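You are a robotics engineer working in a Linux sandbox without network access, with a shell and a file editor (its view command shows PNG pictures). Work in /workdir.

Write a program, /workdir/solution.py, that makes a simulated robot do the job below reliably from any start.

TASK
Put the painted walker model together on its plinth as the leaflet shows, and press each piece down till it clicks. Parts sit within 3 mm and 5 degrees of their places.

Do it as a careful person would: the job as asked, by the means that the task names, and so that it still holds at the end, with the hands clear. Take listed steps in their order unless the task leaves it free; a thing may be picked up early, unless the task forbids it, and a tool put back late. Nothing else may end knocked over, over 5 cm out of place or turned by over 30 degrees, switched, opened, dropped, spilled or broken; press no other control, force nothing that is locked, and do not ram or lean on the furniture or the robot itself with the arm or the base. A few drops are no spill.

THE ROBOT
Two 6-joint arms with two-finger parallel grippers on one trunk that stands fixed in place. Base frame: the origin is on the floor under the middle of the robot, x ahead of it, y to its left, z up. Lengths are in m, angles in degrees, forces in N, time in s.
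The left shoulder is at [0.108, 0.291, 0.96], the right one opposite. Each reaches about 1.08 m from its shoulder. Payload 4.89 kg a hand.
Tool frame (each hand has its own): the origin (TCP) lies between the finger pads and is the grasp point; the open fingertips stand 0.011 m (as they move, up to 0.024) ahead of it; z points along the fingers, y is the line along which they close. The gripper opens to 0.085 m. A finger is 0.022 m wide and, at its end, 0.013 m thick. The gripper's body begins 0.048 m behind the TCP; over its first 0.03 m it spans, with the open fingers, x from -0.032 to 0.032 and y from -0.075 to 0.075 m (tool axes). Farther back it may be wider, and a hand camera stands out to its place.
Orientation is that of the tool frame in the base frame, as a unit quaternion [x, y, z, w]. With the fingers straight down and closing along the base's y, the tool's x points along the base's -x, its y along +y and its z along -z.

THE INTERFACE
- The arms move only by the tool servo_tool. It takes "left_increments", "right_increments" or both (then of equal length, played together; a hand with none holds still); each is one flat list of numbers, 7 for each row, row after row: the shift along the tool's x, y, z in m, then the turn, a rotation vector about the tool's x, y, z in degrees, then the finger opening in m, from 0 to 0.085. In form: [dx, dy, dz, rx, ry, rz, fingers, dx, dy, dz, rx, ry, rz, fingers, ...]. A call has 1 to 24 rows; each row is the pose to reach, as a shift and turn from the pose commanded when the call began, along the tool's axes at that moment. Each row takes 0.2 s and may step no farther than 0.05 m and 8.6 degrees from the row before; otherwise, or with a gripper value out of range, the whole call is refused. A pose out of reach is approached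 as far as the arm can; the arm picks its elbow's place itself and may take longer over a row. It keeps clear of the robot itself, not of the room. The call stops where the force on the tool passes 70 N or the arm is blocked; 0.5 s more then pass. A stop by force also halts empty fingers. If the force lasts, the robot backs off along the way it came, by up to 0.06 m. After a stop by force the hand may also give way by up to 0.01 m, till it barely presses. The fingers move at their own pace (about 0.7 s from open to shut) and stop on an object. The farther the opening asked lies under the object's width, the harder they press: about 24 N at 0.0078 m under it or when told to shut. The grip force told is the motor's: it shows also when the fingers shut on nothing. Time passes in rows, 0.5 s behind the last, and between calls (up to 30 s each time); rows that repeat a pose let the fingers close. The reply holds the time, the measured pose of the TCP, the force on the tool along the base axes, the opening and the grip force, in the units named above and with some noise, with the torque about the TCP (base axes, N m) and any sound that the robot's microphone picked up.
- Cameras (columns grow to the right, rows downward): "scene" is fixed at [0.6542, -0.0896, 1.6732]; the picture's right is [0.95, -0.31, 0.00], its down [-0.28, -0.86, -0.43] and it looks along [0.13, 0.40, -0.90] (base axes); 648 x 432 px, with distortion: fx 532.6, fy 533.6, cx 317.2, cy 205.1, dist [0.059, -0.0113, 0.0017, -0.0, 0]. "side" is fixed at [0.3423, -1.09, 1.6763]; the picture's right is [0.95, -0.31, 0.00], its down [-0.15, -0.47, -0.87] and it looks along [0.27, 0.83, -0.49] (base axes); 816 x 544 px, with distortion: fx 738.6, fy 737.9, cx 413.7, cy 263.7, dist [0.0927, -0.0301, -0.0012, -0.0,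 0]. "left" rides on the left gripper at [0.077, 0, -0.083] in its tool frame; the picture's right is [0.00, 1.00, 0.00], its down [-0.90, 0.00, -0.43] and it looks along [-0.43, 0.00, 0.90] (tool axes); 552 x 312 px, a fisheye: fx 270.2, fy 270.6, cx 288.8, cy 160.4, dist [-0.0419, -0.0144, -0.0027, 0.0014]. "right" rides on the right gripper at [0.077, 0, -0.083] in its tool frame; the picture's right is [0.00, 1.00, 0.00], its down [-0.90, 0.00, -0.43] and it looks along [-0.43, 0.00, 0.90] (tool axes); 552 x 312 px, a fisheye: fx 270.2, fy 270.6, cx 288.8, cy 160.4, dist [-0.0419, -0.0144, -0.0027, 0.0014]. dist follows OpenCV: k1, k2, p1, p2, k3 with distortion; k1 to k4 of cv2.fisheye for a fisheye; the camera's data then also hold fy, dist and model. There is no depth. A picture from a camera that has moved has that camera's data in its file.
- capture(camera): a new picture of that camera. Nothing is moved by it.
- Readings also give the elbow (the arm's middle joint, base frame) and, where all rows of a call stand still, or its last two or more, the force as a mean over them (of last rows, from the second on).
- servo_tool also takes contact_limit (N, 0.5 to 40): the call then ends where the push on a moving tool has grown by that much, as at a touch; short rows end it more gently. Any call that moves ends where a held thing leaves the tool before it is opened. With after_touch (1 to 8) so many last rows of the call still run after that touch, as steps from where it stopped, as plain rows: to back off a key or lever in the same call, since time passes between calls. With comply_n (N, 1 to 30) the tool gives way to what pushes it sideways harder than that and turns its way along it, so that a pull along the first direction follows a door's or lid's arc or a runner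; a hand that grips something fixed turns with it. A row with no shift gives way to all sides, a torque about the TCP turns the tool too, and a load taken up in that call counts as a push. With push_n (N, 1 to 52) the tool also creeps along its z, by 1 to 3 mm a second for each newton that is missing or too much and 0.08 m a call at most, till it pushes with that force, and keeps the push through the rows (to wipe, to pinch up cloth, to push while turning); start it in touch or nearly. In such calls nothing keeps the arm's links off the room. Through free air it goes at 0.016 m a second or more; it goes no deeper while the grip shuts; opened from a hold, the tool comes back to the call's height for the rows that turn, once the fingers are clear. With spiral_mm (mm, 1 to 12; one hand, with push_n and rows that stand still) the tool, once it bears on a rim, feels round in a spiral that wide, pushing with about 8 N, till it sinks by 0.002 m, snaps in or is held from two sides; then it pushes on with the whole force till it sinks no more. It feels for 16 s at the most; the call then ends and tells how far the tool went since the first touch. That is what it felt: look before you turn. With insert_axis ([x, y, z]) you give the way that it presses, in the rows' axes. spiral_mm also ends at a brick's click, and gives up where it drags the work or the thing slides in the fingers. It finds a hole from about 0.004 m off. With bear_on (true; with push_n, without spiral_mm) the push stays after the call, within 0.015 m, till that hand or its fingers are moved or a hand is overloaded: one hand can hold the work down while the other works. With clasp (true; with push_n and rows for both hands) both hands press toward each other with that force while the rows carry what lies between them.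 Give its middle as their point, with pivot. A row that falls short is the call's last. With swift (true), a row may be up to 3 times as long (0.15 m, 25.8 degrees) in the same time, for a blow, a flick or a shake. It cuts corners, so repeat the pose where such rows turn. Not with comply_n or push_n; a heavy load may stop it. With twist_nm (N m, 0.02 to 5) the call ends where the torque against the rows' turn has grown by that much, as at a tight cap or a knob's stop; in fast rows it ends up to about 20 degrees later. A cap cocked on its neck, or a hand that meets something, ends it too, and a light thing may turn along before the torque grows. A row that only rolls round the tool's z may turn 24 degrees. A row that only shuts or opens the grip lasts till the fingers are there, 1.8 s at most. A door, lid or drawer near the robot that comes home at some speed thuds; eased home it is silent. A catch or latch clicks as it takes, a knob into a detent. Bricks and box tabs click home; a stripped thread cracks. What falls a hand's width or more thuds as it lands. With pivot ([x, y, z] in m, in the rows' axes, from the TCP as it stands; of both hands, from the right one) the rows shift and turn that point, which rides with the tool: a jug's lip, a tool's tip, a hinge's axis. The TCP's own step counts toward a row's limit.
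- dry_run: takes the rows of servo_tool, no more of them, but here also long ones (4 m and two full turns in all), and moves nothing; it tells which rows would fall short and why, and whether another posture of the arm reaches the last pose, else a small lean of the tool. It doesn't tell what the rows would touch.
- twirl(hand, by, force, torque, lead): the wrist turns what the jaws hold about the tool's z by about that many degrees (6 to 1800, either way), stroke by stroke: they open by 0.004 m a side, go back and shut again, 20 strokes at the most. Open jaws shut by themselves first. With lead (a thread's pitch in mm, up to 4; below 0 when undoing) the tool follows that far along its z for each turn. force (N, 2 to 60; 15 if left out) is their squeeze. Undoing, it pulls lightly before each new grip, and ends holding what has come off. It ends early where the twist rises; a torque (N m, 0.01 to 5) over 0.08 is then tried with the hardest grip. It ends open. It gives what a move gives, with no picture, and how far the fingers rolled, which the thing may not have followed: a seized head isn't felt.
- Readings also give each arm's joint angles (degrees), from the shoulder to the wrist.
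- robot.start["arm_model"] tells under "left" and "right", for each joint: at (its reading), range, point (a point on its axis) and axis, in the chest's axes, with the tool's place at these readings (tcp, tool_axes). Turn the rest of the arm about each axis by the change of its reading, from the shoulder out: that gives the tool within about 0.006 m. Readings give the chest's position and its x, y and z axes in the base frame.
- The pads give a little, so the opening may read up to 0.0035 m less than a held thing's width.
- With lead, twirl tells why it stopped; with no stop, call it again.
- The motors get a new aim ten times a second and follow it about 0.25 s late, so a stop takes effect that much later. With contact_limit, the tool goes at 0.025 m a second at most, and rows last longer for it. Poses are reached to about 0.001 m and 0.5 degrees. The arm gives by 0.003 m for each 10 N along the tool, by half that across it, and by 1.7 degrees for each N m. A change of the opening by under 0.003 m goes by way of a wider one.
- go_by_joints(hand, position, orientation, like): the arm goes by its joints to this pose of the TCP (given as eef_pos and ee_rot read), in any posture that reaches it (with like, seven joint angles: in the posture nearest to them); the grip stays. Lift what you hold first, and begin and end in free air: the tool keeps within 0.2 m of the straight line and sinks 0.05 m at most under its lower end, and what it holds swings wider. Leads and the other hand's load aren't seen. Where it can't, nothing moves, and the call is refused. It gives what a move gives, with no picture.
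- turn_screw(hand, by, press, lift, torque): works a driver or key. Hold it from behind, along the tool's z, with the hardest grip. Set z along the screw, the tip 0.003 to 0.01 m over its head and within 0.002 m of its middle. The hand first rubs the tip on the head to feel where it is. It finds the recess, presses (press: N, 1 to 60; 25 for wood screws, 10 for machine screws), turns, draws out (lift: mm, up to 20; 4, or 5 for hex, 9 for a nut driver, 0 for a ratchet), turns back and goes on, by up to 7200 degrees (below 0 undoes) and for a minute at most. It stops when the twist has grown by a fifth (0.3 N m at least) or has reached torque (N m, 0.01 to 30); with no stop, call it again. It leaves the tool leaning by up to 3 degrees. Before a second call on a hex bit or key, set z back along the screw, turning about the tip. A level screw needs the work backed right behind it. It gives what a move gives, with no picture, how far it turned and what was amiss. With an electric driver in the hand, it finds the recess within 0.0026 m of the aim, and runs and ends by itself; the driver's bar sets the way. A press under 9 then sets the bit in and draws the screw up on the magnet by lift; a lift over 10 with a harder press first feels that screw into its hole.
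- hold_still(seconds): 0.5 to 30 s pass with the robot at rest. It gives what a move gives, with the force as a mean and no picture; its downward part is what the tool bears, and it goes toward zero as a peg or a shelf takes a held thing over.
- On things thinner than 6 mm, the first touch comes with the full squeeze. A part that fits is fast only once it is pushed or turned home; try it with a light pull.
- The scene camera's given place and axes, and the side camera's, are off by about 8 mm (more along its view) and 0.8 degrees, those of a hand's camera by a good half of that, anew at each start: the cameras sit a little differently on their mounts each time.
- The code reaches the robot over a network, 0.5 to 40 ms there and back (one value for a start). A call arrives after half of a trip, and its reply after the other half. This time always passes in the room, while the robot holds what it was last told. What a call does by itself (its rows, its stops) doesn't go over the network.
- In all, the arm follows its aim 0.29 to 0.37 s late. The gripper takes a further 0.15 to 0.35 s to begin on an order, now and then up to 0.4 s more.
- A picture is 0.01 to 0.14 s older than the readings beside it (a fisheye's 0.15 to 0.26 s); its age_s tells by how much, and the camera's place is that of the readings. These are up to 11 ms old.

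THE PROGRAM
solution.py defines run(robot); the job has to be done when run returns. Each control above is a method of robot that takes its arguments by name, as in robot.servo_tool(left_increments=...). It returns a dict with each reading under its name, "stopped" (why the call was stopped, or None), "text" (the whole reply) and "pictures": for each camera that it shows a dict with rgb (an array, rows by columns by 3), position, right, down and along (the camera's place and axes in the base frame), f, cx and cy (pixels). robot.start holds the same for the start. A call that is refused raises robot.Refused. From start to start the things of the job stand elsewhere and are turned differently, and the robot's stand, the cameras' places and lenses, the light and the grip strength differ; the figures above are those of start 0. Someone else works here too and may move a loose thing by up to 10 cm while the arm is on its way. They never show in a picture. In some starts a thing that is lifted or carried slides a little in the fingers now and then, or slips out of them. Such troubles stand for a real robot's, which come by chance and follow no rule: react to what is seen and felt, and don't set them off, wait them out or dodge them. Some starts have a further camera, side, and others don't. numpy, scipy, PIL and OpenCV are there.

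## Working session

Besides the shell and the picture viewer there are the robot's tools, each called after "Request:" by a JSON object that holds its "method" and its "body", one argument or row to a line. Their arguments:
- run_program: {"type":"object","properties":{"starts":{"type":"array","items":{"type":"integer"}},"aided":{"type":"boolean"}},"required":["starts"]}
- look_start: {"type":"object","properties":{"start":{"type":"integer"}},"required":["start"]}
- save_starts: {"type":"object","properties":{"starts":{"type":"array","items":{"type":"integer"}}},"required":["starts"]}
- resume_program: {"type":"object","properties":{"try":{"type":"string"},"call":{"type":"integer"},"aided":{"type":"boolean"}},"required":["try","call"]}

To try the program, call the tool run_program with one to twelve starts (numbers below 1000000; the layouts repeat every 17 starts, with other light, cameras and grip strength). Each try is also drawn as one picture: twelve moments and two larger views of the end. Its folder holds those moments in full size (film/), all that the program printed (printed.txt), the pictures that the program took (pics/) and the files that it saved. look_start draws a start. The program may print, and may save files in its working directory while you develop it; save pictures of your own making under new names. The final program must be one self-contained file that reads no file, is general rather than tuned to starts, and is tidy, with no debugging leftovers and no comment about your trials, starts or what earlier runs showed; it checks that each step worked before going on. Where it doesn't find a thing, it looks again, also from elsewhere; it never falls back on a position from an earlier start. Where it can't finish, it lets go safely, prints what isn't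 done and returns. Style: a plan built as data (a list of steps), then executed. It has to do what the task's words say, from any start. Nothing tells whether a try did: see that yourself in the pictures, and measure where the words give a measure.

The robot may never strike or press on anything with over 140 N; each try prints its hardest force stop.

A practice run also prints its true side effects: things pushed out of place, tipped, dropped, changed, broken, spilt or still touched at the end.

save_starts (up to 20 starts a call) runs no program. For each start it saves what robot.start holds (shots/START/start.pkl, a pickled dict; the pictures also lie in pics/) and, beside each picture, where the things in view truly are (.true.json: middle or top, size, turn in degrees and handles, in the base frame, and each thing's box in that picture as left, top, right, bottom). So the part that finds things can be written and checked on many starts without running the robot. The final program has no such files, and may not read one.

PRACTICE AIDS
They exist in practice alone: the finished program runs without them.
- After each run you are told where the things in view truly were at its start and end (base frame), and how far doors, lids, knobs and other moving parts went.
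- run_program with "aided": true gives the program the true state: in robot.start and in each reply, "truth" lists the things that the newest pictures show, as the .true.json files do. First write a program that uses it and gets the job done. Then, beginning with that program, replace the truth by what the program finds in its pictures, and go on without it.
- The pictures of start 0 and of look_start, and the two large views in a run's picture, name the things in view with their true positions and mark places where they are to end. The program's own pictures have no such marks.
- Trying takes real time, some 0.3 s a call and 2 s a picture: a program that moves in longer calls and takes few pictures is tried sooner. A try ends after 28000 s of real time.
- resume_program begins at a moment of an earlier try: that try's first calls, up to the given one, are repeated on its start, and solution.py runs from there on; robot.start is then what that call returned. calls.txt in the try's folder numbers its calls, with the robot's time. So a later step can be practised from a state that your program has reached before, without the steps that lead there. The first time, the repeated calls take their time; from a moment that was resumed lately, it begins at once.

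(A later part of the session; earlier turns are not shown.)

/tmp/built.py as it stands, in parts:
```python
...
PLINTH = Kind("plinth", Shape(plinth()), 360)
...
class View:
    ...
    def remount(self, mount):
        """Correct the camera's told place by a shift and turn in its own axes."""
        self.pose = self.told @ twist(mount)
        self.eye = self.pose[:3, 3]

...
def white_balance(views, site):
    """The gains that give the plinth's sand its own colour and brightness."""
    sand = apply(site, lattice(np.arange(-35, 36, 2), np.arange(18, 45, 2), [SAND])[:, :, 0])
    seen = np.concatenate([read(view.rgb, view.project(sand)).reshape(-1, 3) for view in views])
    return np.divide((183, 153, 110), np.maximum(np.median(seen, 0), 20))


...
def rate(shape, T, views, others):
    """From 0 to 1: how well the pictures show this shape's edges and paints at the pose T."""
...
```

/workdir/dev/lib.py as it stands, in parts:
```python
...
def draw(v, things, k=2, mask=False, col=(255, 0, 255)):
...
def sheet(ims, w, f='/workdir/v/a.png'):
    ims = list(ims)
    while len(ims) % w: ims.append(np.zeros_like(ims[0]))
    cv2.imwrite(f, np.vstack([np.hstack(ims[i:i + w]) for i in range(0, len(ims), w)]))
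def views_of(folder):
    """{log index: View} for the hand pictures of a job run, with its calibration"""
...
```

```bash
cd /workdir; cat src/70_arm.py src/80_room.py
```

```text
# --------------------------------------------------------------------------------------
# The arms
# --------------------------------------------------------------------------------------

UPPER_ARM, FOREARM, ARM_RADIUS = 425, 392, 66
DOWN = turn(180 * Y)
LENS_SLANT = 25.5
LENS = pose((77, 0, -83)) @ turn(-LENS_SLANT * Y)


def raised(T, by):
    return pose(by * Z) @ T


def backed(T, by):
    return T @ pose(-by * Z)


class Slipped(Exception):
    """The part has left the fingers."""


@dataclass
class Load:
    """What a hand holds: its shape, its pose in the tool's frame and its width between the pads."""
    shape: Shape
    hold: np.ndarray
    width: float


class Arm:
    """One arm with its gripper and camera, and its latest readings."""

    def __init__(self, robot, side):
        self.robot, self.side = robot, side
        self.sign = 1 if side == "left" else -1
        self.shoulder = 1000 * np.asarray(robot.start["chest position"]) + (60, 420 * self.sign, 0)
        self.sounds = ""
        self.note(robot.start)
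        self.opening, self.load = 85, None
        self.lens = inv(self.tool) @ camera_pose(robot.start["pictures"][side])
        self.mount, self.balance = None, 1

    def note(self, reply):
        rotation = Rotation.from_quat(reply[f"{self.side}_ee_rot"]).as_matrix()
        self.tool = pose(1000 * np.asarray(reply[f"{self.side}_eef_pos"]), rotation)
        self.width = 1000 * reply[f"{self.side}_grip_width"]
        self.force = np.asarray(reply[f"{self.side}_contact_force"])
        self.sounds += "".join(line for line in reply["text"].splitlines() if line.startswith("heard"))

    def wrist(self, T):
        """For a pose of the tool: the three corners of the wrist from the forearm's end on, as
        seen from the shoulder."""
        last = backed(T, 242)[:3, 3] - self.shoulder
        swing = np.arctan2(last[1], last[0]) + self.sign * np.arcsin(min(134 / norm(last[:2]), 1))
        hinge = np.array([-np.sin(swing), np.cos(swing), 0])
        middle = last - 100 * unit(np.cross(T[:3, 2], hinge))
        return middle + 134 * self.sign * hinge, middle, last

    def posture(self, T):
        """For a pose of the tool: how much reach is to spare, and the angle of the last joint."""
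        first, middle, last = self.wrist(T)
        return UPPER_ARM + FOREARM - norm(first), bearing(((middle - last) @ T[:3, 0], (last - middle) @ T[:3, 1]))

    def spine(self, T):
        """For a pose of the tool: points along the middle of the forearm and the wrist."""
        first, middle, last = self.wrist(T)
        span, way = norm(first), unit(first)
        along = min((UPPER_ARM ** 2 - FOREARM ** 2 + span ** 2) / (2 * span), UPPER_ARM)
        elbow = along * way + np.sqrt(UPPER_ARM ** 2 - along ** 2) * unit(Z - way[2] * way)
        return self.shoulder + np.r_[np.linspace(elbow, first, 12), np.linspace(first, middle, 5), np.linspace(middle, last, 4)]

    def reaches(self, T, spare=2):
        reach, roll = self.posture(T)
        return reach >= spare and abs(roll) < 168

    def within_reach(self, T):
        """The same pose, drawn toward the shoulder if it lies too far out."""
        short = max(2 - self.posture(T)[0], 0)
        return pose(1.1 * short * unit((self.shoulder - T[:3, 3]) * (1, 1, 0))) @ T

    def facing(self, point, heading=0, lean=0):
        """The tool at a point with its fingers down, leaning away from the shoulder, then turned."""
        return pose(point) @ turn((bearing(point - self.shoulder) + heading) * Z) @ turn(-lean * Y) @ DOWN

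    def line(self, start, goal, pace=44):
        """Poses from start to goal that begin and end slowly and keep the last joint in its range."""
        roll = self.posture(goal)[1] - self.posture(start)[1]
        swing = untwist(inv(start) @ goal @ turn(-roll * Z))[3:]
        shift = goal[:3, 3] - start[:3, 3]
        count = int(np.ceil(max(norm(shift) / pace, norm(swing + roll * Z) / 7.8, 0.1)))
        speeds = np.r_[0.5, np.ones(count - 1), 0.4, 0.1] if pace > 10 and count > 1 else np.ones(count)
        return [self.within_reach(pose(shift * s) @ start @ turn(swing * s) @ turn(roll * s * Z))
                for s in np.cumsum(speeds) / speeds.sum()]

    def move(self, *goals, pace=44, rest=0, **options):
        """Go through these poses, `pace` mm a row, and rest some rows. Tells why it stopped, if it did."""
        corners = [self.tool, *goals]
        poses = [T for start, goal in zip(corners, goals) for T in self.line(start, goal, pace)]
        poses += [corners[-1]] * rest
        origin = self.tool
        for first in range(0, len(poses), 22):
            batch = poses[first:first + 22]
            rows = [np.r_[untwist(inv(origin) @ T), self.opening] / (1000, 1000, 1000, 1, 1, 1, 1000) for T in batch]
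            reply = self.robot.servo_tool(**{f"{self.side}_increments": np.ravel(rows).tolist()}, **options)
            self.note(reply)
            if self.load and (self.width < self.load.width - 6 or "left the tool" in (reply["stopped"] or "")):
                self.load = None
                raise Slipped
            if reply["stopped"]:
                return reply["stopped"]
            origin = batch[-1]
        return None

    def settle(self, goal, slack):
        """Correct the tool's place till it reads within `slack` of the goal."""
        for _ in range(3):
            if norm(self.tool[:2, 3] - goal[:2, 3]) < slack and abs(self.tool[2, 3] - goal[2, 3]) < 0.8:
                break
            self.move(goal, rest=1)

    def set_fingers(self, opening):
        self.opening = min(opening, 85)
        self.move(rest=5)

    def look(self):
        picture = self.robot.capture(camera=self.side)["pictures"][self.side]
        tool = pose(self.tool[:3, 3], (camera_pose(picture) @ inv(self.lens))[:3, :3])
        view = View(picture, tool @ self.lens, (gripper(int(np.clip(self.width, 0, 85))), tool), self.balance)
        if self.mount is not None:
            view.remount(self.mount)
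        return view

    def vantages(self, point, distance, heading, slant):
        """Poses from which the camera sees a point, those most like the wish first."""
        options = sorted(itertools.product(range(-150, 151, 25), range(-25, 66, 10)),
                         key=lambda option: abs(option[0] - heading) + 3 * abs(option[1] - slant))
        for h, s in options:
            T = self.facing(point, h, s - LENS_SLANT) @ turn(-LENS_SLANT * Y) @ pose(-distance * Z) @ inv(LENS)
            if self.reaches(T, 15):
                yield T


# --------------------------------------------------------------------------------------
# Taking hold
# --------------------------------------------------------------------------------------

LEANS = (0, 12, -12, 24, -24, 35, -35, 43, -43, 50, -50, 56, -56)


@dataclass
class Grasp:
    """A way to move a piece: the tool's pose and opening to take it, and those to leave it."""
    cost: float
    arm: Arm
    width: float
    take: np.ndarray
    opening: float
    leave: np.ndarray = None
    release: float = None


def stands(T):
    return angle(T[:3, 2], Z) < 10


def lowest(shape, T):
    return apply(T, shape.corners)[:, 2].min()


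def handholds(kind, T, leans=LEANS):
    """Ways to hold a part that stands at T: the tool's poses that come to the same, the width
    between the pads, and a cost."""
    for grip, flip, lean in itertools.product(kind.grips, (0, 180) if kind.period else (0,), leans):
        for bite in (5 + min(abs(lean) / 7, 6), 4)[:1 + (abs(lean) > 40)]:
            tilt = np.radians(abs(lean))
            pads = pose((grip.x, grip.y, grip.low + bite * np.cos(tilt) + 11 * np.sin(tilt)))
            hold = backed(pads @ turn((grip.bearing - 90 + flip) * Z) @ turn(lean * Y) @ DOWN, fingertip(grip.width) - bite)
            yield [T @ twin @ hold for twin in kind.twins], grip.width, abs(lean) / 12 + 2 * kind.grips.index(grip) + 2 * (bite == 4)


def pinches(kind, T):
    """The same for a fallen part: across it, along the level line about which it has toppled."""
    cloud, centroid = apply(T, kind.shape.cloud), apply(T, kind.shape.centroid)
    floor = lowest(kind.shape, T) + 1.5
    ways = [T[:3, :3] @ turn(yaw * Z)[:3, 0] for yaw in range(0, 360, 90 if kind.period else 15)]
    flattest = min(abs(way[2]) for way in ways)
    for way, lean, along in itertools.product(ways, LEANS, (-12, -6, 0, 8, 16)):
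        if abs(way[2]) > flattest + 0.1:
            continue
        x = unit(np.cross(way, -Z))
        tips = pose(centroid + along * T[:3, 2], np.c_[x, way, np.cross(x, way)]) @ turn(lean * Y) @ pose(8 * Z)
        tips = raised(tips, max(floor - apply(tips, lattice((-11, 11), (-30, 30), [0]))[..., 2].min(), 0))
        local = apply(inv(tips), cloud)
        beside = np.maximum(np.abs(local[:, 0]) - 11, local[:, 2])
        surely, maybe = local[beside < -2], local[beside < 2]
        if len(surely) < 12 or local[:, 2].min() < -55:
            continue
        low, high = surely[:, 1].min(), surely[:, 1].max()
        left, right = surely[surely[:, 1] < low + 1.5], surely[surely[:, 1] > high - 1.5]
        askew = cKDTree(left[:, ::2]).query(right[:, ::2])[0].min()
        vague = np.ptp(maybe[:, 1]) - (high - low)
        if askew < 4 and vague < 3 and high - low < 82:
            tool = tips @ pose((0, (low + high) / 2, -fingertip(high - low)))
            yield [tool], high - low, abs(lean) / 24 + vague + norm(apply(inv(tips), centroid)[::2] + (0, 8)) / 5


def righting(shape, hold, width):
    """How to set a held part on the table at the origin, as upright as the hand allows: the
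    tool's pose, and a cost for the tilt and the fall that are left."""
    centred = pose(-shape.middle * (1, 1, 0))
    tool, hand = centred @ inv(hold), whole_hand(int(width))
    clear = np.where(hand.corners[:, 2] < -30, 7, 1.1)
    options = []
    for most in (40, 48, 56, 64):
        tilt = max(angle(tool[:3, 2], -Z) - most, 0)
        back = turn(tilt * unit(np.cross(tool[:3, 2], -Z)))
        part = lowest(shape, back @ centred)
        fall = max(part - (apply(back @ tool, hand.corners)[:, 2] - clear).min(), 0)
        options.append((raised(back @ tool, fall - part), tilt / 2 + 1.5 * fall + (angle((back @ tool)[:3, 2], -Z) / 40) ** 2))
    return min(options, key=lambda option: option[1])


# --------------------------------------------------------------------------------------
# What is known of the room, and how to move in it
# --------------------------------------------------------------------------------------

@dataclass(eq=False)
class Piece:
    """A part of the kit. Its pose is None unless it is known to lie loose; `near` is where
    to look for it first."""
    kind: Kind
    place: np.ndarray
    pose: np.ndarray = None
    rating: float = 0
    near: np.ndarray = None
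    fitted: bool = False

    def lose(self, near):
        self.pose, self.near, self.fitted = None, near, False


def within_easy_reach(arm, piece):
    holds = handholds(piece.kind, piece.pose, LEANS[:3]) if stands(piece.pose) else ()
    return any(arm.reaches(T) for poses, _, _ in holds for T in poses)


@cache
def model_of(pieces):
    return Shape(PLINTH.shape.solids + [moved(piece.place, solid) for piece in pieces for solid in piece.kind.shape.solids])


class Room:
    def __init__(self):
        self.plinth = None
        self.pieces = [Piece(kind, pose(place)) for kind, place in LEAFLET]
        self.clutter = np.zeros((0, 3))
        self.table = None

    @property
    def level(self):
        return self.plinth[2, 3]

    @property
    def model(self):
        """The shape of the plinth with all that is fitted on it."""
        return model_of(tuple(piece for piece in self.pieces if piece.fitted))

    def seat(self, piece):
        return self.plinth @ piece.place

    def loose(self, but=None):
        return [(piece.kind.shape, piece.pose) for piece in self.pieces if piece.pose is not None and piece is not but]

    def things(self, but=None):
        """The (shape, pose) of all that is in a known place."""
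        fitted = [(piece.kind.shape, self.seat(piece)) for piece in self.pieces if piece.fitted and piece is not but]
        return [(PLINTH.shape, self.plinth), *fitted, *self.loose(but)]

    def points(self, but=None):
        return np.concatenate([apply(T, shape.cloud) for shape, T in self.things(but)])

    def set_clutter(self, points):
        self.clutter = points[cKDTree(self.points()[:, :2]).query(points[:, :2])[0] > 9]

    @staticmethod
    def gaps(shape, T, points, far):
        """The distances of those points from a shape that are nearer than `far`."""
        local = apply(inv(T), points)
        local = local[((local > shape.corners.min(0) - far) & (local < shape.corners.max(0) + far)).all(1)]
        gaps = shape.clearance(local)
        return gaps[gaps < far]

    def elbow_room(self, arm, T, points):
        """How far the forearm and the wrist keep from the table and from these points."""
        spine = arm.spine(T)
        high = points[points[:, 2] > spine[:, 2].min() - ARM_RADIUS - 60]
        return cdist(spine, high).min(initial=spine[:, 2].min() - self.level) - ARM_RADIUS

    def strain(self, arm, T, opening, points):
        """How awkward it is to bring the tool to a pose with this opening; inf if it can't be."""
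        hand = whole_hand(int(opening))
        if not arm.reaches(T) or apply(T, hand.corners[hand.corners[:, 2] < -30])[:, 2].min() < self.level + 6:
            return np.inf
        gap = min(self.gaps(hand, backed(T, back), points, 7).min(initial=7) for back in (0, 22, 45))
        space = min(self.elbow_room(arm, backed(T, back), points) for back in (0, 65))
        if gap < 0.5 or space < 0:
            return np.inf
        reach, roll = arm.posture(T)
        clutter = len(self.gaps(hand, T, self.clutter, 3))
        return ((7 - gap) ** 2 / 8 + max(4 - space / 4, 0) + max(1 - reach / 20, 0) + abs(roll) / 200
                + min(np.sqrt(clutter) / 2, 6))

    def easiest(self, arm, poses, width, margins, points):
        """Of some poses of the tool, and margins beside the part: the least strain, its pose and opening."""
        best = np.inf, None, None
        for T in sorted(poses, key=lambda T: abs(arm.posture(T)[1])):
            for rank, margin in enumerate(margins):
                if rank + abs(arm.posture(T)[1]) / 200 < best[0]:
                    opening = min(width + 2 * margin, 85)
                    best = min(best, (rank + self.strain(arm, T, opening, points), T, opening), key=lambda b: b[0])
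        return best

    def takes(self, arm, piece, holds):
        """Those holds on a piece that the arm can come to."""
        points = self.points(but=piece)
        for poses, width, cost in holds:
            near = points[(norm(points - poses[0][:3, 3], axis=1) < 330) | (points[:, 2] > self.level + 70)]
            strain, take, opening = self.easiest(arm, poses, width, (9, 5, 2.5), near)
            if strain < np.inf:
                yield Grasp(cost + strain + 3 * (opening < width + 6), arm, width, take, opening)

    def fitting(self, arm, piece, T):
        """The best way to take a piece from T straight to its seat, if there is one."""
        points, grasps = self.points(but=piece), []
        for grasp in self.takes(arm, piece, handholds(piece.kind, T, LEANS[:3])) if stands(T) else ():
            poses = [self.seat(piece) @ twin @ inv(T) @ grasp.take for twin in piece.kind.twins]
            strain, grasp.leave, grasp.release = self.easiest(arm, poses, grasp.width, (5, 2.5), points)
            grasp.cost += strain + angle(grasp.take[:3, 2], -Z) / 3
            grasps += [grasp] * (grasp.leave is not None)
        return min(grasps, key=lambda grasp: grasp.cost, default=None)

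    def free_spots(self, fitter, piece, near):
        """Places well inside the table where a piece can wait within the fitting arm's reach."""
        spots = apply(self.plinth, lattice(np.arange(-400, 400, 15), np.arange(-100, 400, 15), [0]).reshape(-1, 3))
        inside = -(spots[:, :2] @ self.table[:, :2].T + self.table[:, 2]).max(1)
        crowd = cKDTree(np.r_[self.points(but=piece), self.clutter][:, :2])
        shape = piece.kind.shape
        space = crowd.query(spots[:, :2])[0] - norm((shape.corners - shape.middle)[:, :2], axis=1).max()
        reach = np.array([fitter.posture(fitter.facing(spot + 40 * Z))[0] for spot in spots])
        appeal = np.minimum(space, 40) + np.minimum(inside, 50) / 2 + np.minimum(reach, 50) / 5
        appeal -= norm(spots - near, axis=1) / 40
        appeal[(space < 8) | (inside < 0) | (reach < 20)] = -np.inf
        for _ in range(6):
            if appeal.max() > -np.inf:
                spot = spots[appeal.argmax()]
                appeal[norm(spots - spot, axis=1) < 40] = -np.inf
                yield spot

    def shifting(self, arms, piece):
        """The best way to stand a piece on a free spot from which the first arm can fit it."""
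        kind, T, options = piece.kind, piece.pose, []
        holds = list(handholds(kind, T) if stands(T) else pinches(kind, T))
        for arm in arms:
            for grasp in self.takes(arm, piece, holds):
                tool, cost = righting(kind.shape, inv(grasp.take) @ T, grasp.width)
                grasp.cost += cost + 6 * arms.index(arm)
                options.append((grasp, tool))
        options.sort(key=lambda option: option[0].cost)
        points = self.points(but=piece)
        for (grasp, tool), spot in itertools.product(options[:10], self.free_spots(arms[0], piece, T[:3, 3])):
            poses = [pose(spot) @ turn(yaw * Z) @ tool for yaw in range(0, 360, 30)]
            _, grasp.leave, grasp.release = self.easiest(grasp.arm, poses, grasp.width, (8, 4), points)
            if grasp.leave is not None:
                left = grasp.leave @ inv(grasp.take) @ T
                if not stands(left) or self.fitting(arms[0], piece, left):
                    return grasp
        return None

    def route(self, arm, goal, margin):
        """The corners of a way to the goal: up, across and down, no higher than it need be."""
        bodies = [(whole_hand(int(np.clip(max(arm.opening, arm.width), 0, 85))), np.eye(4))]
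        bodies += [(arm.load.shape, arm.load.hold)] if arm.load else []
        points = np.r_[self.points(), self.clutter[::3]]

        def clear(T):
            return self.elbow_room(arm, T, points) > margin and all(
                lowest(shape, T @ hold) > self.level + 11 + margin and not len(self.gaps(shape, T @ hold, points, margin))
                for shape, hold in bodies)

        for height in min(arm.tool[2, 3], goal[2, 3]) + np.arange(0, 260, 15):
            first, last = (arm.within_reach(raised(T, max(height - T[2, 3], 0))) for T in (arm.tool, goal))
            if all(map(clear, [first, last, *arm.line(first, last, 20)])):
                break
        return first, last
```

```bash
cd /workdir; cat src/90_job.py; cat dev/rec_tail.py dev/edit.py
```

```text
# --------------------------------------------------------------------------------------
# The job
# --------------------------------------------------------------------------------------

# Heading, slant and distance of the looks at the plinth; places beside it to look at.
PLINTH_TOUR = (0, 5, 220), (-50, 45, 190), (-100, 25, 220), (-150, 5, 190), (50, 25, 190), (100, 10, 220), (150, 35, 190)
TABLE_TOUR = (-230, 0), (-230, 210), (-20, 230), (170, 210), (170, 0), (-20, 80)
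AROUND = (-140, 25), (-50, 25), (0, 0), (50, 25), (140, 25)
OUTSKIRTS = (-360, 0), (-360, 210), (0, -60), (320, 100)

# Where to try beside the aim, in the tool's axes, when a part stands on the rim of its stud.
NUDGES = (0, 0), (0, 0), (1.5, 0), (-1.5, 0), (0, 1.3), (0, -1.3), (3, 0), (-3, 0)
TRIES = 9

# The rating from which a sighting is taken for a part.
SURE = 0.37


class Stuck(Exception):
    """A step can't be done."""


def share_out(sightings, pieces):
    """Give each piece the best sighting of its kind that no better one overlaps. Also tells
    which sightings leave a doubt: weak ones, and those that have a close rival."""
    chosen, doubtful = {}, []
    ranking = sorted(sightings, key=lambda sighting: -sighting.rating - 0.04 * stands(sighting.pose))
    for sighting in ranking:
        waiting = [piece for piece in pieces if piece.kind is sighting.kind and piece not in chosen]
        if waiting and not any(sighting.overlaps(other.kind.shape, other.pose) for other in chosen.values()):
            chosen[waiting[0]] = sighting
    for best in chosen.values():
        rivals = [rival for rival in ranking
                  if rival.kind is best.kind and rival.rating > best.rating - 0.12 and rival not in chosen.values()
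                  and not rival.agrees(best.pose, 6, 20)
                  and not any(rival.overlaps(other.kind.shape, other.pose) for other in chosen.values() if other is not best)]
        if rivals or best.rating < SURE + 0.07:
            doubtful += [best, *rivals[:1]]
    return chosen, doubtful


class Job:
    def __init__(self, robot):
        self.robot, self.room = robot, Room()
        self.arms = [Arm(robot, side) for side in ("left", "right")]
        self.survey_views, self.lookalikes = [], []

    @property
    def fitter(self):
        return self.arms[0]

    # Moving and looking

    def park(self, arm):
        home = pose(arm.shoulder + (390, 30 * arm.sign, 140)) @ DOWN
        if norm(arm.tool[:3, 3] - home[:3, 3]) > 20:
            arm.move(arm.within_reach(raised(arm.tool, max(home[2, 3] - 80 - arm.tool[2, 3], 0))), home)

    def go(self, arm, goal, land=True):
        """Travel through free air to the goal, or to above it, with the other arm out of the way."""
        self.park(self.arms[arm is self.fitter])
        for margin in (14, 60):
            first, last = self.room.route(arm, goal, margin)
            if not arm.move(first, first, last, last, *[goal] * land, rest=2):
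                return
            #@ LOG('bump', tool=arm.tool, goal=goal)
            arm.move(arm.within_reach(raised(arm.tool, 40)))
        raise Stuck("the arm's way is blocked")

    def look_at(self, arm, point, distance, heading=0, slant=15):
        points, hand = self.room.points(), whole_hand(int(arm.opening))
        for T in arm.vantages(point, distance, heading, slant):
            if (lowest(hand, T) > self.room.level + 50 and self.room.elbow_room(arm, T, points) > 20
                    and not len(Room.gaps(hand, T, points, 20))):
                self.go(arm, T)
                return arm.look()
        return self.look_at(arm, point, distance + 40, heading, slant) if distance < 700 else arm.look()

    def look_over(self, places):
        return [self.look_at(self.fitter, apply(self.room.plinth, (x, y, 20)), 260) for x, y in places]

    # Finding the plinth

    def spot_plinth(self, pictures):
        """Where the room's cameras seem to show the plinth, the likeliest first."""
        sightings = []
        for view in (View(pictures[name]) for name in ("scene", "side") if name in pictures):
            guesses = Overview([view], pose((700, 0, 740)), (400, 800), 4).guesses(PLINTH.shape, UPRIGHT, 360, 3)
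            sightings += [Sighting(PLINTH, T, (6, 6, 20, 0.01, 0.01, 5)).examine([view], []) for _, T in guesses]
        return sorted(sightings, key=lambda sighting: -sighting.rating)[:3]

    def confirm_plinth(self, rough):
        """Look at the plinth from close by, with the arm that reaches it best."""
        self.room.plinth = rough.pose
        self.arms.sort(key=lambda arm: -arm.posture(arm.facing(rough.middle))[0])
        view = self.look_at(self.fitter, rough.middle, 230, 0, 5)
        overviews = (Overview([view], raised(rough.pose, level), (160, 160), 3) for level in (-15, 0, 15))
        sightings = [Sighting(PLINTH, T, (6, 6, 10, 0.01, 0.01, 5)).examine([view], [])
                     for overview in overviews for _, T in overview.guesses(PLINTH.shape, UPRIGHT, 360, 2)]
        best = max(sightings, key=lambda sighting: sighting.rating, default=rough)
        #@ LOG('plinth', rough=rough.pose, pose=best.pose, rating=best.rating)
        if best is rough or best.rating < 0.4:
            return False
        self.room.plinth = best.pose
        return True

    def find_plinth(self):
        """Find the plinth, and true the fitting hand's camera on it."""
        room, pictures = self.room, self.robot.start["pictures"]
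        for _ in range(3):
            if any(map(self.confirm_plinth, self.spot_plinth(pictures))):
                views = [self.look_at(self.fitter, apply(room.plinth, SAND * Z), distance, heading, slant)
                         for heading, slant, distance in PLINTH_TOUR]
                correction = calibrate(views, room.plinth)
                if correction is not None:
                    self.fitter.mount, self.survey_views = correction[:6], views
                    room.plinth = align(PLINTH.shape, raised(room.plinth, correction[6]), views, [], ON_TABLE, starts=around(4, 2))
                    self.fitter.balance = white_balance(views, room.plinth)
                    for view in views:
                        view.balance = self.fitter.balance
                    #@ LOG('calibrated', correction=correction, plinth=room.plinth, side=self.fitter.side, balance=self.fitter.balance)
                    return
            for arm in self.arms:
                self.park(arm)
            pictures = {name: self.robot.capture(camera=name)["pictures"][name] for name in ("scene", "side") if name in pictures}
        raise Stuck("the plinth was not found")

    def track_model(self, views, others):
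        """Follow small shifts of the model. Tells whether the views show it there."""
        room = self.room
        poses = [align(room.model, room.plinth, views, others, (2, 2, 0.01, 0.01, 0.01, 1), starts=starts)
                 for starts in (around(0, 0), around(3))]
        rating, plinth = max(((rate(room.model, T, views, others), T) for T in poses), key=lambda fit: fit[0])
        #@ LOG('model', was=room.plinth, plinth=plinth, rating=rating)
        if rating > 0.3:
            room.plinth = plinth
        return rating > 0.3

    def find_model(self):
        """Look for the model again, all round its last place."""
        room = self.room
        for heading in (0, 90, -90):
            views = [self.look_at(self.fitter, room.plinth[:3, 3], 380, heading + side, 15) for side in (-40, 40)]
            guesses = Overview(views, room.plinth, (180, 180), 3).guesses(PLINTH.shape, UPRIGHT, 360, 4)
            poses = [align(room.model, T, views, [], ON_TABLE, starts=around(4)) for T in [room.plinth] + [T for _, T in guesses]]
            ratings = [rate(room.model, T, views, []) for T in poses]
            #@ LOG('refound', was=room.plinth, plinth=poses[np.argmax(ratings)], rating=max(ratings))
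            if max(ratings) > 0.3:
                room.plinth = poses[np.argmax(ratings)]
                return
        raise Stuck("the plinth was not found again")

    def true_camera(self, arm):
        """True the other hand's camera on the model, whose place is known."""
        room = self.room
        view = self.look_at(arm, apply(room.plinth, SAND * Z), 240)
        seen = align(room.model, room.plinth, [view], room.loose(), (4, 4, 4, 0.5, 0.5, 0.5), view.pose, around(3, 3))
        arm.mount = untwist(inv(view.told) @ room.plinth @ inv(seen) @ view.pose)
        view.remount(arm.mount)
        arm.balance = white_balance([view], room.plinth)
        #@ LOG('calibrated', correction=arm.mount, plinth=room.plinth, side=arm.side, balance=arm.balance)

    # Finding the parts

    def sightings_of(self, kind, overviews, rests, count):
        """The likeliest places of a kind of part, lying in any of these ways."""
        known = self.room.things()
        guesses = [(score, rest, T) for overview in overviews for rest in rests
                   for score, T in overview.guesses(kind.shape, rest, kind.period if rest is UPRIGHT else 360, count)]
        guesses.sort(key=lambda guess: -guess[0])
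        likely = (Sighting(kind, T, ON_TABLE if rest is UPRIGHT else ASKEW) for score, rest, T in guesses if score > 0.25 * guesses[0][0])
        apart = (sighting for sighting in likely if not any(sighting.overlaps(*thing) for thing in known)
                 and all(norm(sighting.middle - other.middle) > 10 for other in self.lookalikes if other.kind is kind))
        return [sighting.examine(overviews[0].views, known) for sighting in itertools.islice(apart, count)]

    def identify(self, pieces, sightings, views):
        """Share the sightings out among the pieces, with closer looks where there is a doubt."""
        for heading in (0, 100, -100):
            looked = []
            for point in (sighting.middle for sighting in share_out(sightings, pieces)[1]):
                if all(norm(point - other) > 40 for other in looked):
                    looked.append(point)
                    views.append(self.look_at(self.fitter, point, 180, heading, 30))
            for sighting in sightings:
                if any(norm(sighting.middle - point) < 60 for point in looked):
                    sighting.examine(views, self.room.things())
            #@ LOG('looked', n=len(looked))
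        #@ for piece, sighting in share_out(sightings, pieces)[0].items(): LOG('found', name=piece.kind.name, pose=sighting.pose, rating=sighting.rating, rivals=sorted([(s.rating, s.pose) for s in sightings if s.kind is piece.kind], key=lambda r: -r[0])[:4])
        return share_out(sightings, pieces)[0]

    def find_parts(self):
        room, views = self.room, self.survey_views + self.look_over(TABLE_TOUR)
        site, half_size = room.plinth @ pose((0, 110, 0)), (410, 270)
        overview = Overview(views, site, half_size)
        sightings = [sighting for kind in dict.fromkeys(piece.kind for piece in room.pieces)
                     for sighting in self.sightings_of(kind, [overview], [UPRIGHT], 12)]
        for piece, sighting in self.identify(room.pieces, sightings, views).items():
            if sighting.rating > SURE:
                piece.pose, piece.rating = sighting.pose, sighting.rating
        room.set_clutter(clutter_in(views, site, half_size))
        room.table = ConvexHull(room.points()[:, :2]).equations
        kit, missing = cKDTree(room.points()), [piece.kind for piece in room.pieces if piece.pose is None]
        self.lookalikes = [sighting for sighting in sightings
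                           if sighting.kind not in missing and sighting.rating > 0.25 and kit.query(sighting.middle)[0] > 25]

    def search_in(self, piece, views, site, half_size, least):
        """Look for a piece in these views, standing or fallen: on the table, the plinth or its stud."""
        room, kind = self.room, piece.kind
        overviews = [Overview(views, site, half_size), Overview(views, raised(room.plinth, SAND), (76, 60))]
        sightings = self.sightings_of(kind, overviews, [UPRIGHT], 16) + self.sightings_of(kind, overviews, kind.falls, 24)
        sightings += [Sighting(kind, raised(room.seat(piece), z), ASKEW).examine(views, room.things()) for z in (0, 3.5, 7)]
        best = self.identify([piece], sightings, views)[piece]
        if best.rating > least:
            piece.pose, piece.rating = best.pose, best.rating
            room.set_clutter(room.clutter)

    def search(self, piece):
        """Look for a lost piece from all round where it was last, then all over the table."""
        room, views = self.room, []
        if piece.near is not None:
            near = np.r_[piece.near[:2], room.level]
            views = [self.look_at(self.fitter, near, 280, heading, slant) for heading, slant in AROUND]
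            if norm(near - room.plinth[:3, 3]) < 100 and not self.track_model(views, room.loose()):
                self.find_model()
            self.search_in(piece, views, pose(near), (150, 150), max(SURE - 0.03, 0.7 * piece.rating))
        if piece.pose is None:
            views += self.look_over(TABLE_TOUR + OUTSKIRTS)
            self.search_in(piece, views, room.plinth @ pose((0, 110, 0)), (480, 270), SURE - 0.03)
        if piece.pose is None:
            raise Stuck(f"the {piece.kind.name} was not found")

    # Handling

    def pick_up(self, piece, grasp, trusting):
        """Take the piece, if it is still where it was seen. Tells whether the hand holds it."""
        arm, kind, others = grasp.arm, piece.kind, self.room.things(but=piece)
        hold = inv(grasp.take) @ piece.pose
        if arm.mount is None:
            self.true_camera(arm)
        arm.opening = grasp.opening
        self.go(arm, arm.within_reach(backed(grasp.take, 65)))
        seen = Sighting(kind, piece.pose).examine([arm.look()], others, starts=around(4))
        #@ LOG('pregrasp', name=kind.name, was=piece.pose, pose=seen.pose, rating=seen.rating, expected=piece.rating, cost=grasp.cost, take=grasp.take, opening=grasp.opening, side=arm.side)
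        there = seen.agrees(piece.pose, 4, 10) and seen.rating > 0.6 * piece.rating
        T = seen.pose if there else piece.pose
        piece.lose(T[:3, 3])
        if not (there or trusting):
            return False
        take = T @ inv(hold)
        if not arm.move(take, pace=5, rest=1, contact_limit=8):
            arm.settle(take, 1)
            arm.set_fingers(0)
            #@ LOG('closed', width=arm.width, expected=grasp.width, tool=arm.tool, take=take, force=arm.force)
            if abs(arm.width - grasp.width) < 4.5:
                T = align(kind.shape, T, [arm.look()], others, (2, 2, 0.2, 0.5, 0.5, 3) if stands(T) else (2, 2, 1, 3, 3, 3))
                arm.load, arm.sounds = Load(kind.shape, inv(arm.tool) @ T, arm.width), ""
                #@ LOG('inhand', hold=arm.load.hold, planned=hold)
                return True
            arm.set_fingers(grasp.opening)
        #@ LOG('missed', tool=arm.tool, take=take, force=arm.force)
        arm.move(arm.within_reach(backed(take, 65)), pace=15)
        return False

    def check_hold(self, arm):
        """See whether the part has slid down in the fingers; gives the view."""
        view, load, across = arm.look(), arm.load, arm.tool[:3, 1]
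        level = unit(np.cross(across, -Z))
        pads = pose(arm.tool[:3, 3], np.c_[level, across, np.cross(level, across)])
        slides = lattice([0], [0], (0, 2.5, 5, 7.5), [0], (-6, 0, 6), [0]).reshape(-1, 6)
        T = align(load.shape, arm.tool @ load.hold, [view], self.room.things(), (0.5, 0.5, 4, 1, 3, 2), pads, slides)
        #@ LOG('hover', hold=inv(arm.tool) @ T, before=load.hold, rating=rate(load.shape, T, [view], self.room.things()), width=arm.width)
        load.hold = inv(arm.tool) @ T
        return view

    def take_aim(self, arm):
        """See how the part sits in the fingers and where the model stands."""
        view = self.check_hold(arm)
        return self.track_model([view], [(arm.load.shape, arm.tool @ arm.load.hold), *self.room.loose()])

    def let_go(self, arm, opening):
        arm.load = None
        arm.move(pose(arm.force * (0.15, 0.15, 0.3)) @ arm.tool)
        arm.set_fingers(opening)
        #@ LOG('released', tool=arm.tool, force=arm.force)
        arm.move(arm.within_reach(backed(arm.tool, 30)), pace=10)
        arm.move(arm.within_reach(backed(arm.tool, 35)), rest=2)

    def set_down(self, piece, arm, goal, opening):
        """Carry the held piece to a pose on the table and leave it there."""
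        self.go(arm, raised(goal, 28) @ inv(arm.load.hold))
        self.check_hold(arm)
        leave = goal @ inv(arm.load.hold)
        if not arm.move(raised(leave, 5), pace=5, contact_limit=3):
            arm.move(raised(leave, -3), pace=1, contact_limit=3)
        #@ LOG('setdown', tool=arm.tool, leave=leave, force=arm.force)
        self.let_go(arm, opening)
        piece.lose(goal[:3, 3])
        if angle(goal[:3, 2], Z) < 1 and abs(goal[2, 3] - self.room.level) < 1:
            piece.pose = goal

    def press(self, arm, leave):
        """Press the held part down toward its seat. Tells whether it is home."""
        if "snap" not in arm.sounds:
            arm.move(raised(leave, -3), pace=1, contact_limit=6)
            #@ LOG('touch', tool=arm.tool, leave=leave, force=arm.force, sounds=arm.sounds, width=arm.width)
        if "snap" not in arm.sounds and arm.tool[2, 3] - leave[2, 3] < 4:
            arm.move(raised(arm.tool, -8), pace=1, contact_limit=18)
            #@ LOG('press', tool=arm.tool, leave=leave, force=arm.force, sounds=arm.sounds, width=arm.width)
        return "snap" in arm.sounds or abs(arm.tool[2, 3] - leave[2, 3]) < 1.5

    def insert(self, arm, place):
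        """Bring the held part to this pose on the plinth and press it home. Tells whether that worked."""
        def leave():
            return self.room.plinth @ place @ inv(arm.load.hold)

        if norm((arm.tool - leave())[:3, 3]) < STUD + 2 and self.press(arm, leave()):
            return True
        self.go(arm, raised(leave(), 25), land=False)
        if not self.take_aim(arm):
            self.find_model()
            self.go(arm, raised(leave(), 25), land=False)
        for nudge in NUDGES:
            arm.move(raised(leave(), 18), pace=5, rest=2, contact_limit=6)
            self.take_aim(arm)
            aim = leave() @ pose((*nudge, 0))
            above = raised(aim, STUD + 1.5)
            if not arm.move(above, pace=4, rest=1, contact_limit=6):
                arm.settle(above, 0.45)
            #@ LOG('above', tool=arm.tool, leave=leave(), nudge=nudge)
            if self.press(arm, aim):
                return True
        return False

    def is_seated(self, arm, piece):
        """Whether the picture shows the piece at its place."""
        room, view = self.room, arm.look()
        self.track_model([view], room.loose())
        seen = Sighting(piece.kind, room.seat(piece), (1, 1, 1, 1, 1, 2)).examine([view], room.things(but=piece))
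        #@ LOG('fitted', name=piece.kind.name, goal=room.seat(piece), seen=seen.pose, rating=seen.rating)
        return seen.rating > 0.25 and seen.agrees(room.seat(piece), 3, 5)

    def handle(self, piece, trusting):
        """Move a piece once: to its seat, or else to a spot from which that can be done."""
        room, origin = self.room, piece.pose
        fitting = room.fitting(self.fitter, piece, origin)
        grasp = fitting or room.shifting(self.arms, piece)
        if grasp is None:
            raise Stuck(f"the {piece.kind.name} can't be reached")
        arm, goal = grasp.arm, grasp.leave @ inv(grasp.take) @ origin
        place = inv(room.plinth) @ goal
        #@ LOG('plan', name=piece.kind.name, fitting=bool(fitting), tilt=angle(origin[:3, 2], Z), left=angle(goal[:3, 2], Z), at=origin, to=goal, cost=grasp.cost)
        if not self.pick_up(piece, grasp, trusting):
            return
        try:
            if not fitting:
                self.set_down(piece, arm, goal, grasp.release)
            elif self.insert(arm, place):
                self.let_go(arm, grasp.release)
                piece.fitted = True
                if not self.is_seated(arm, piece):
                    piece.lose(goal[:3, 3])
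            else:
                self.set_down(piece, arm, origin, grasp.opening)
        except Slipped:
            #@ LOG('slipped', tool=arm.tool, sounds=arm.sounds)
            piece.lose(arm.tool[:3, 3])
            arm.move(arm.within_reach(raised(arm.tool, 40)))

    def work_on(self, piece, needs_it):
        """Handle a loose piece for as long as it needs it; look for it whenever it is lost."""
        before = None
        for _ in range(TRIES):
            if piece.pose is None and not piece.fitted:
                self.search(piece)
            if piece.fitted or not needs_it(piece):
                return
            unmoved = before is not None and before.agrees(piece.pose, 3, 7)
            before = Sighting(piece.kind, piece.pose)
            self.handle(piece, trusting=unmoved)

    def gather(self):
        """Bring far parts within reach while the model is too low to be in the arm's way."""
        for piece in self.room.pieces:
            self.work_on(piece, lambda far: not within_easy_reach(self.fitter, far) and self.room.shifting(self.arms, far))

    def fit(self, piece):
        self.work_on(piece, lambda _: True)
        if not piece.fitted:
            raise Stuck(f"the {piece.kind.name} did not click home")

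    def inspect(self):
        room = self.room
        views = [self.look_at(self.fitter, apply(room.plinth, 90 * Z), 260, heading, 35) for heading in (-60, 60)]
        if not self.track_model(views, []):
            raise Stuck("the model does not look as the leaflet shows it")

    def leave_off(self):
        """Put down what is still held, and take the hands clear."""
        for arm in self.arms:
            if arm.load:
                with contextlib.suppress(Slipped):
                    fall = lowest(arm.load.shape, arm.tool @ arm.load.hold) - self.room.level
                    arm.move(raised(arm.tool, -fall - 3), pace=4, contact_limit=3)
                    self.let_go(arm, arm.width + 8)
            self.park(arm)


@dataclass
class Step:
    name: str
    action: callable
    arguments: tuple = ()


def make_plan(job):
    fits = [Step(f"fit the {piece.kind.name}", job.fit, (piece,)) for piece in job.room.pieces]
    return [Step("find the plinth", job.find_plinth),
            Step("find the parts", job.find_parts),
            Step("gather the far parts", job.gather),
            *fits[:2],
            Step("gather the far parts that were hemmed in", job.gather),
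            *fits[2:],
            Step("look the model over", job.inspect)]


def run(robot):
    job = Job(robot)
    #@ globals()['JOB'] = job
    plan = make_plan(job)
    for number, step in enumerate(plan):
        try:
            step.action(*step.arguments)
        except (Stuck, robot.Refused) as reason:
            print(f"Stopped: {reason}. Not done: {', '.join(step.name for step in plan[number:])}.")
            break
    job.leave_off()


class _Rec:
    def __init__(s, robot):
        s._r = robot; s.start = robot.start; s.Refused = robot.Refused; s.log = [('start', {}, s._slim(robot.start))]
    def _slim(s, o):
        o = dict(o)
        if 'pictures' in o: o['pictures'] = {k: {a: b for a, b in v.items() if a != 'rgb'} for k, v in o['pictures'].items()}
        return o
    def __getattr__(s, name):
        def f(**kw):
            try: o = getattr(s._r, name)(**kw)
            except s.Refused as e:
                s.log.append((name, kw, {'refused': str(e)})); raise
            s.log.append((name, kw, s._slim(o))); return o
        return f
_run = run
EVENTS = []
def LOG(what, **data):
    import time
    EVENTS.append((what, len(_R.log) - 1, dict(data, cpu=time.process_time())))
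def run(robot):
    import pickle, traceback
    global _R
    r = _R = _Rec(robot)
    try: _run(r)
    except Exception: print(traceback.format_exc()[-900:])
    pickle.dump(r.log, open('log.pkl', 'wb'))
    pickle.dump(EVENTS, open('events.pkl', 'wb'))
def sub(f,a,b,n=1):
    f='/workdir/src/'+f if '/' not in f else f
    s=open(f).read();assert s.count(a)>=1,(f,a[:80]);open(f,'w').write(s.replace(a,b) if n==0 else s.replace(a,b,n))
```

```bash
cd /workdir/dev; cat > t_tour.py <<'EOF'
from data import *
for f in sorted(glob.glob('/workdir/runs/01[123]*/events.pkl')):
    folder=os.path.dirname(f)
    log,E,get=views_of(folder)
    i0,d0=[(i,d) for w,i,d in E if w=='plinth'][-1]
    caps=[i for i,(n,kw,o) in enumerate(log) if n=='capture' and i>i0][:13]
    V=[get(i) for i in caps];P=[d for w,i,d in E if w=='calibrated'][0]['plinth']
    g=white_balance(V[:7],P)
    for v in V: v.balance=g
    print(folder[-11:],np.array([rate(PLINTH.shape,P,[v],[]) for v in V]),'conf %.2f'%d0['rating'],(P-d0['pose'])[:3,3].round(1))
EOF
OMP_NUM_THREADS=1 timeout 500 python3 t_tour.py
```

```text
/011_start0 [0.83 0.77 0.78 0.77 0.81 0.83 0.79 0.68 0.79 0.76 0.   0.79 0.81] conf 0.76 [ 4.   1.9 -7.9]
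011_start11 [0.82 0.74 0.8  0.75 0.8  0.82 0.79 0.68 0.76 0.78 0.   0.79 0.74] conf 0.79 [-0.4  2.1  0.1]
011_start13 [0.8  0.74 0.81 0.82 0.76 0.79 0.77 0.9  0.   0.77 0.69 0.77 0.8 ] conf 0.67 [0.8 2.7 8.8]
/011_start2 [0.54 0.51 0.59 0.56 0.59 0.56 0.5  0.51 0.47 0.   0.   0.6  0.58] conf 0.76 [  2.7  -2.9 -11. ]
012_start21 [0.81 0.76 0.79 0.69 0.8  0.8  0.75 0.66 0.67 0.76 0.   0.72 0.79] conf 0.76 [ 2.7 -2.3 -7.7]
012_start22 [0.84 0.73 0.78 0.76 0.81 0.83 0.79 0.7  0.68 0.   0.   0.76 0.78] conf 0.82 [  3.7   2.5 -11. ]
012_start24 [0.83 0.76 0.79 0.75 0.82 0.81 0.76 0.7  0.77 0.76 0.   0.74 0.82] conf 0.62 [-1.9 -1.3 -9.1]
012_start25 [0.83 0.7  0.74 0.78 0.79 0.81 0.78 0.66 0.5  0.77 0.   0.72 0.77] conf 0.78 [ 3.4 -0.7 -3.7]
012_start26 [0.78 0.69 0.76 0.68 0.78 0.77 0.71 0.73 0.64 0.   0.   0.78 0.78] conf 0.66 [ 2.3  2.2 -1.5]
012_start27 [0.8  0.71 0.78 0.74 0.8  0.82 0.78 0.6  0.48 0.74 0.   0.71 0.75] conf 0.49 [-1.1 -1.7 -2.6]
012_start29 [0.84 0.76 0.8  0.77 0.81 0.83 0.79 0.69 0.78 0.82 0.   0.82 0.79] conf 0.69 [-0.   4.2 -0.4]
012_start30 [0.8  0.74 0.81 0.84 0.79 0.8  0.79 0.86 0.   0.79 0.69 0.77 0.81] conf 0.79 [-1.3 -4.4 -1.9]
013_start29 [0.83 0.76 0.8  0.76 0.81 0.83 0.77 0.65 0.63 0.72 0.   0.83 0.76] conf 0.83 [0.4 2.8 5.2]
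013_start34 [0.82 0.74 0.77 0.78 0.81 0.82 0.78 0.59 0.77 0.81 0.   0.79 0.77] conf 0.43 [-0.1 -1.6  1.8]
013_start35 [0.83 0.74 0.77 0.73 0.81 0.84 0.73 0.64 0.7  0.   0.   0.78 0.74] conf 0.78 [-2.6  5.1 -1.5]
013_start36 [0.71 0.7  0.7  0.7  0.73 0.75 0.65 0.65 0.67 0.44 0.   0.75 0.74] conf 0.77 [ 0.5 -2.5  0. ]
013_start37 [0.78 0.69 0.76 0.74 0.78 0.79 0.75 0.72 0.   0.   0.65 0.79 0.78] conf 0.46 [1.6 6.1 6.6]
013_start40 [0.27 0.07 0.   0.06 0.   0.01 0.11 0.03 0.   0.01 0.   0.12 0.  ] conf 0.52 [7.3 5.1 4.9]
013_start45 [0.78 0.71 0.79 0.77 0.8  0.81 0.79 0.73 0.77 0.72 0.   0.79 0.8 ] conf 0.73 [ 0.1 -1.1  1.9]
013_start48 [0.81 0.76 0.79 0.79 0.81 0.82 0.79 0.69 0.75 0.69 0.   0.78 0.8 ] conf 0.77 [ 3.4  0.7 -5.4]
013_start49 [0.67 0.63 0.64 0.65 0.62 0.69 0.61 0.72 0.   0.   0.   0.58 0.66] conf 0.50 [-0.8 -1.4 -7.3]
013_start50 [0.8  0.73 0.78 0.79 0.78 0.77 0.73 0.69 0.66 0.72 0.   0.77 0.78] conf 0.69 [-3.3  2.5  0.3]
```

```bash
cd /workdir/dev; cat > t_conf.py <<'EOF'
from data import *
ims=[]
for f in sorted(glob.glob('/workdir/runs/01[123]*/events.pkl')):
    folder=os.path.dirname(f)
    log,E,get=views_of(folder)
    out=[]
    for i0,d0 in [(i,d) for w,i,d in E if w=='plinth']:
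        v=get(i0);v.remount(np.zeros(6));v.balance=1
        b=white_balance([v],d0['pose']);v.balance=b
        out.append('%.2f->%.2f %s'%(d0['rating'],rate(PLINTH.shape,d0['pose'],[v],[]),b.round(2)))
    print(folder[-11:],out)
    if folder[-11:] in('/011_start2','013_start49','013_start36'):
        caps=[i for i,(n,kw,o) in enumerate(log) if n=='capture' and i>i0][:7];P=[d for w,i,d in E if w=='calibrated'][0]['plinth']
        for c in caps[:2]:
            v=get(c);ims.append(draw(v,[(PLINTH.shape,P)],2)[60:560,250:900])
sheet(ims,2)
EOF
OMP_NUM_THREADS=1 timeout 500 python3 t_conf.py
```

```text
/011_start0 ['0.76->0.81 [0.98 0.95 0.94]']
011_start11 ['0.79->0.81 [0.92 0.91 0.91]']
011_start13 ['0.67->0.81 [0.89 0.86 0.8 ]']
/011_start2 ['0.76->0.81 [1.12 1.08 1.12]']
012_start21 ['0.76->0.83 [0.86 0.82 0.82]']
012_start22 ['0.82->0.83 [0.97 0.97 0.98]']
012_start24 ['0.62->0.85 [0.88 0.93 0.99]']
012_start25 ['0.78->0.83 [0.85 0.86 0.87]']
012_start26 ['0.66->0.80 [1.05 1.08 1.16]']
012_start27 ['0.49->0.64 [1.23 1.3  1.43]']
012_start29 ['0.69->0.73 [0.84 0.85 0.85]']
012_start30 ['0.79->0.82 [1.09 1.09 1.11]']
013_start29 ['0.83->0.86 [0.84 0.85 0.85]']
013_start34 ['0.43->0.75 [0.81 0.75 0.66]']
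013_start35 ['0.78->0.82 [0.84 0.85 0.88]']
013_start36 ['0.77->0.79 [1.17 1.19 1.2 ]']
013_start37 ['0.46->0.78 [1.12 1.21 1.37]']
013_start40 ['0.52->0.81 [1.35 1.25 1.21]']
013_start45 ['0.73->0.80 [1.41 1.42 1.44]']
013_start48 ['0.77->0.80 [0.96 0.97 1.01]']
013_start49 ['0.50->0.52 [0.84 0.81 0.81]']
013_start50 ['0.69->0.79 [1.2  1.15 1.11]']
```

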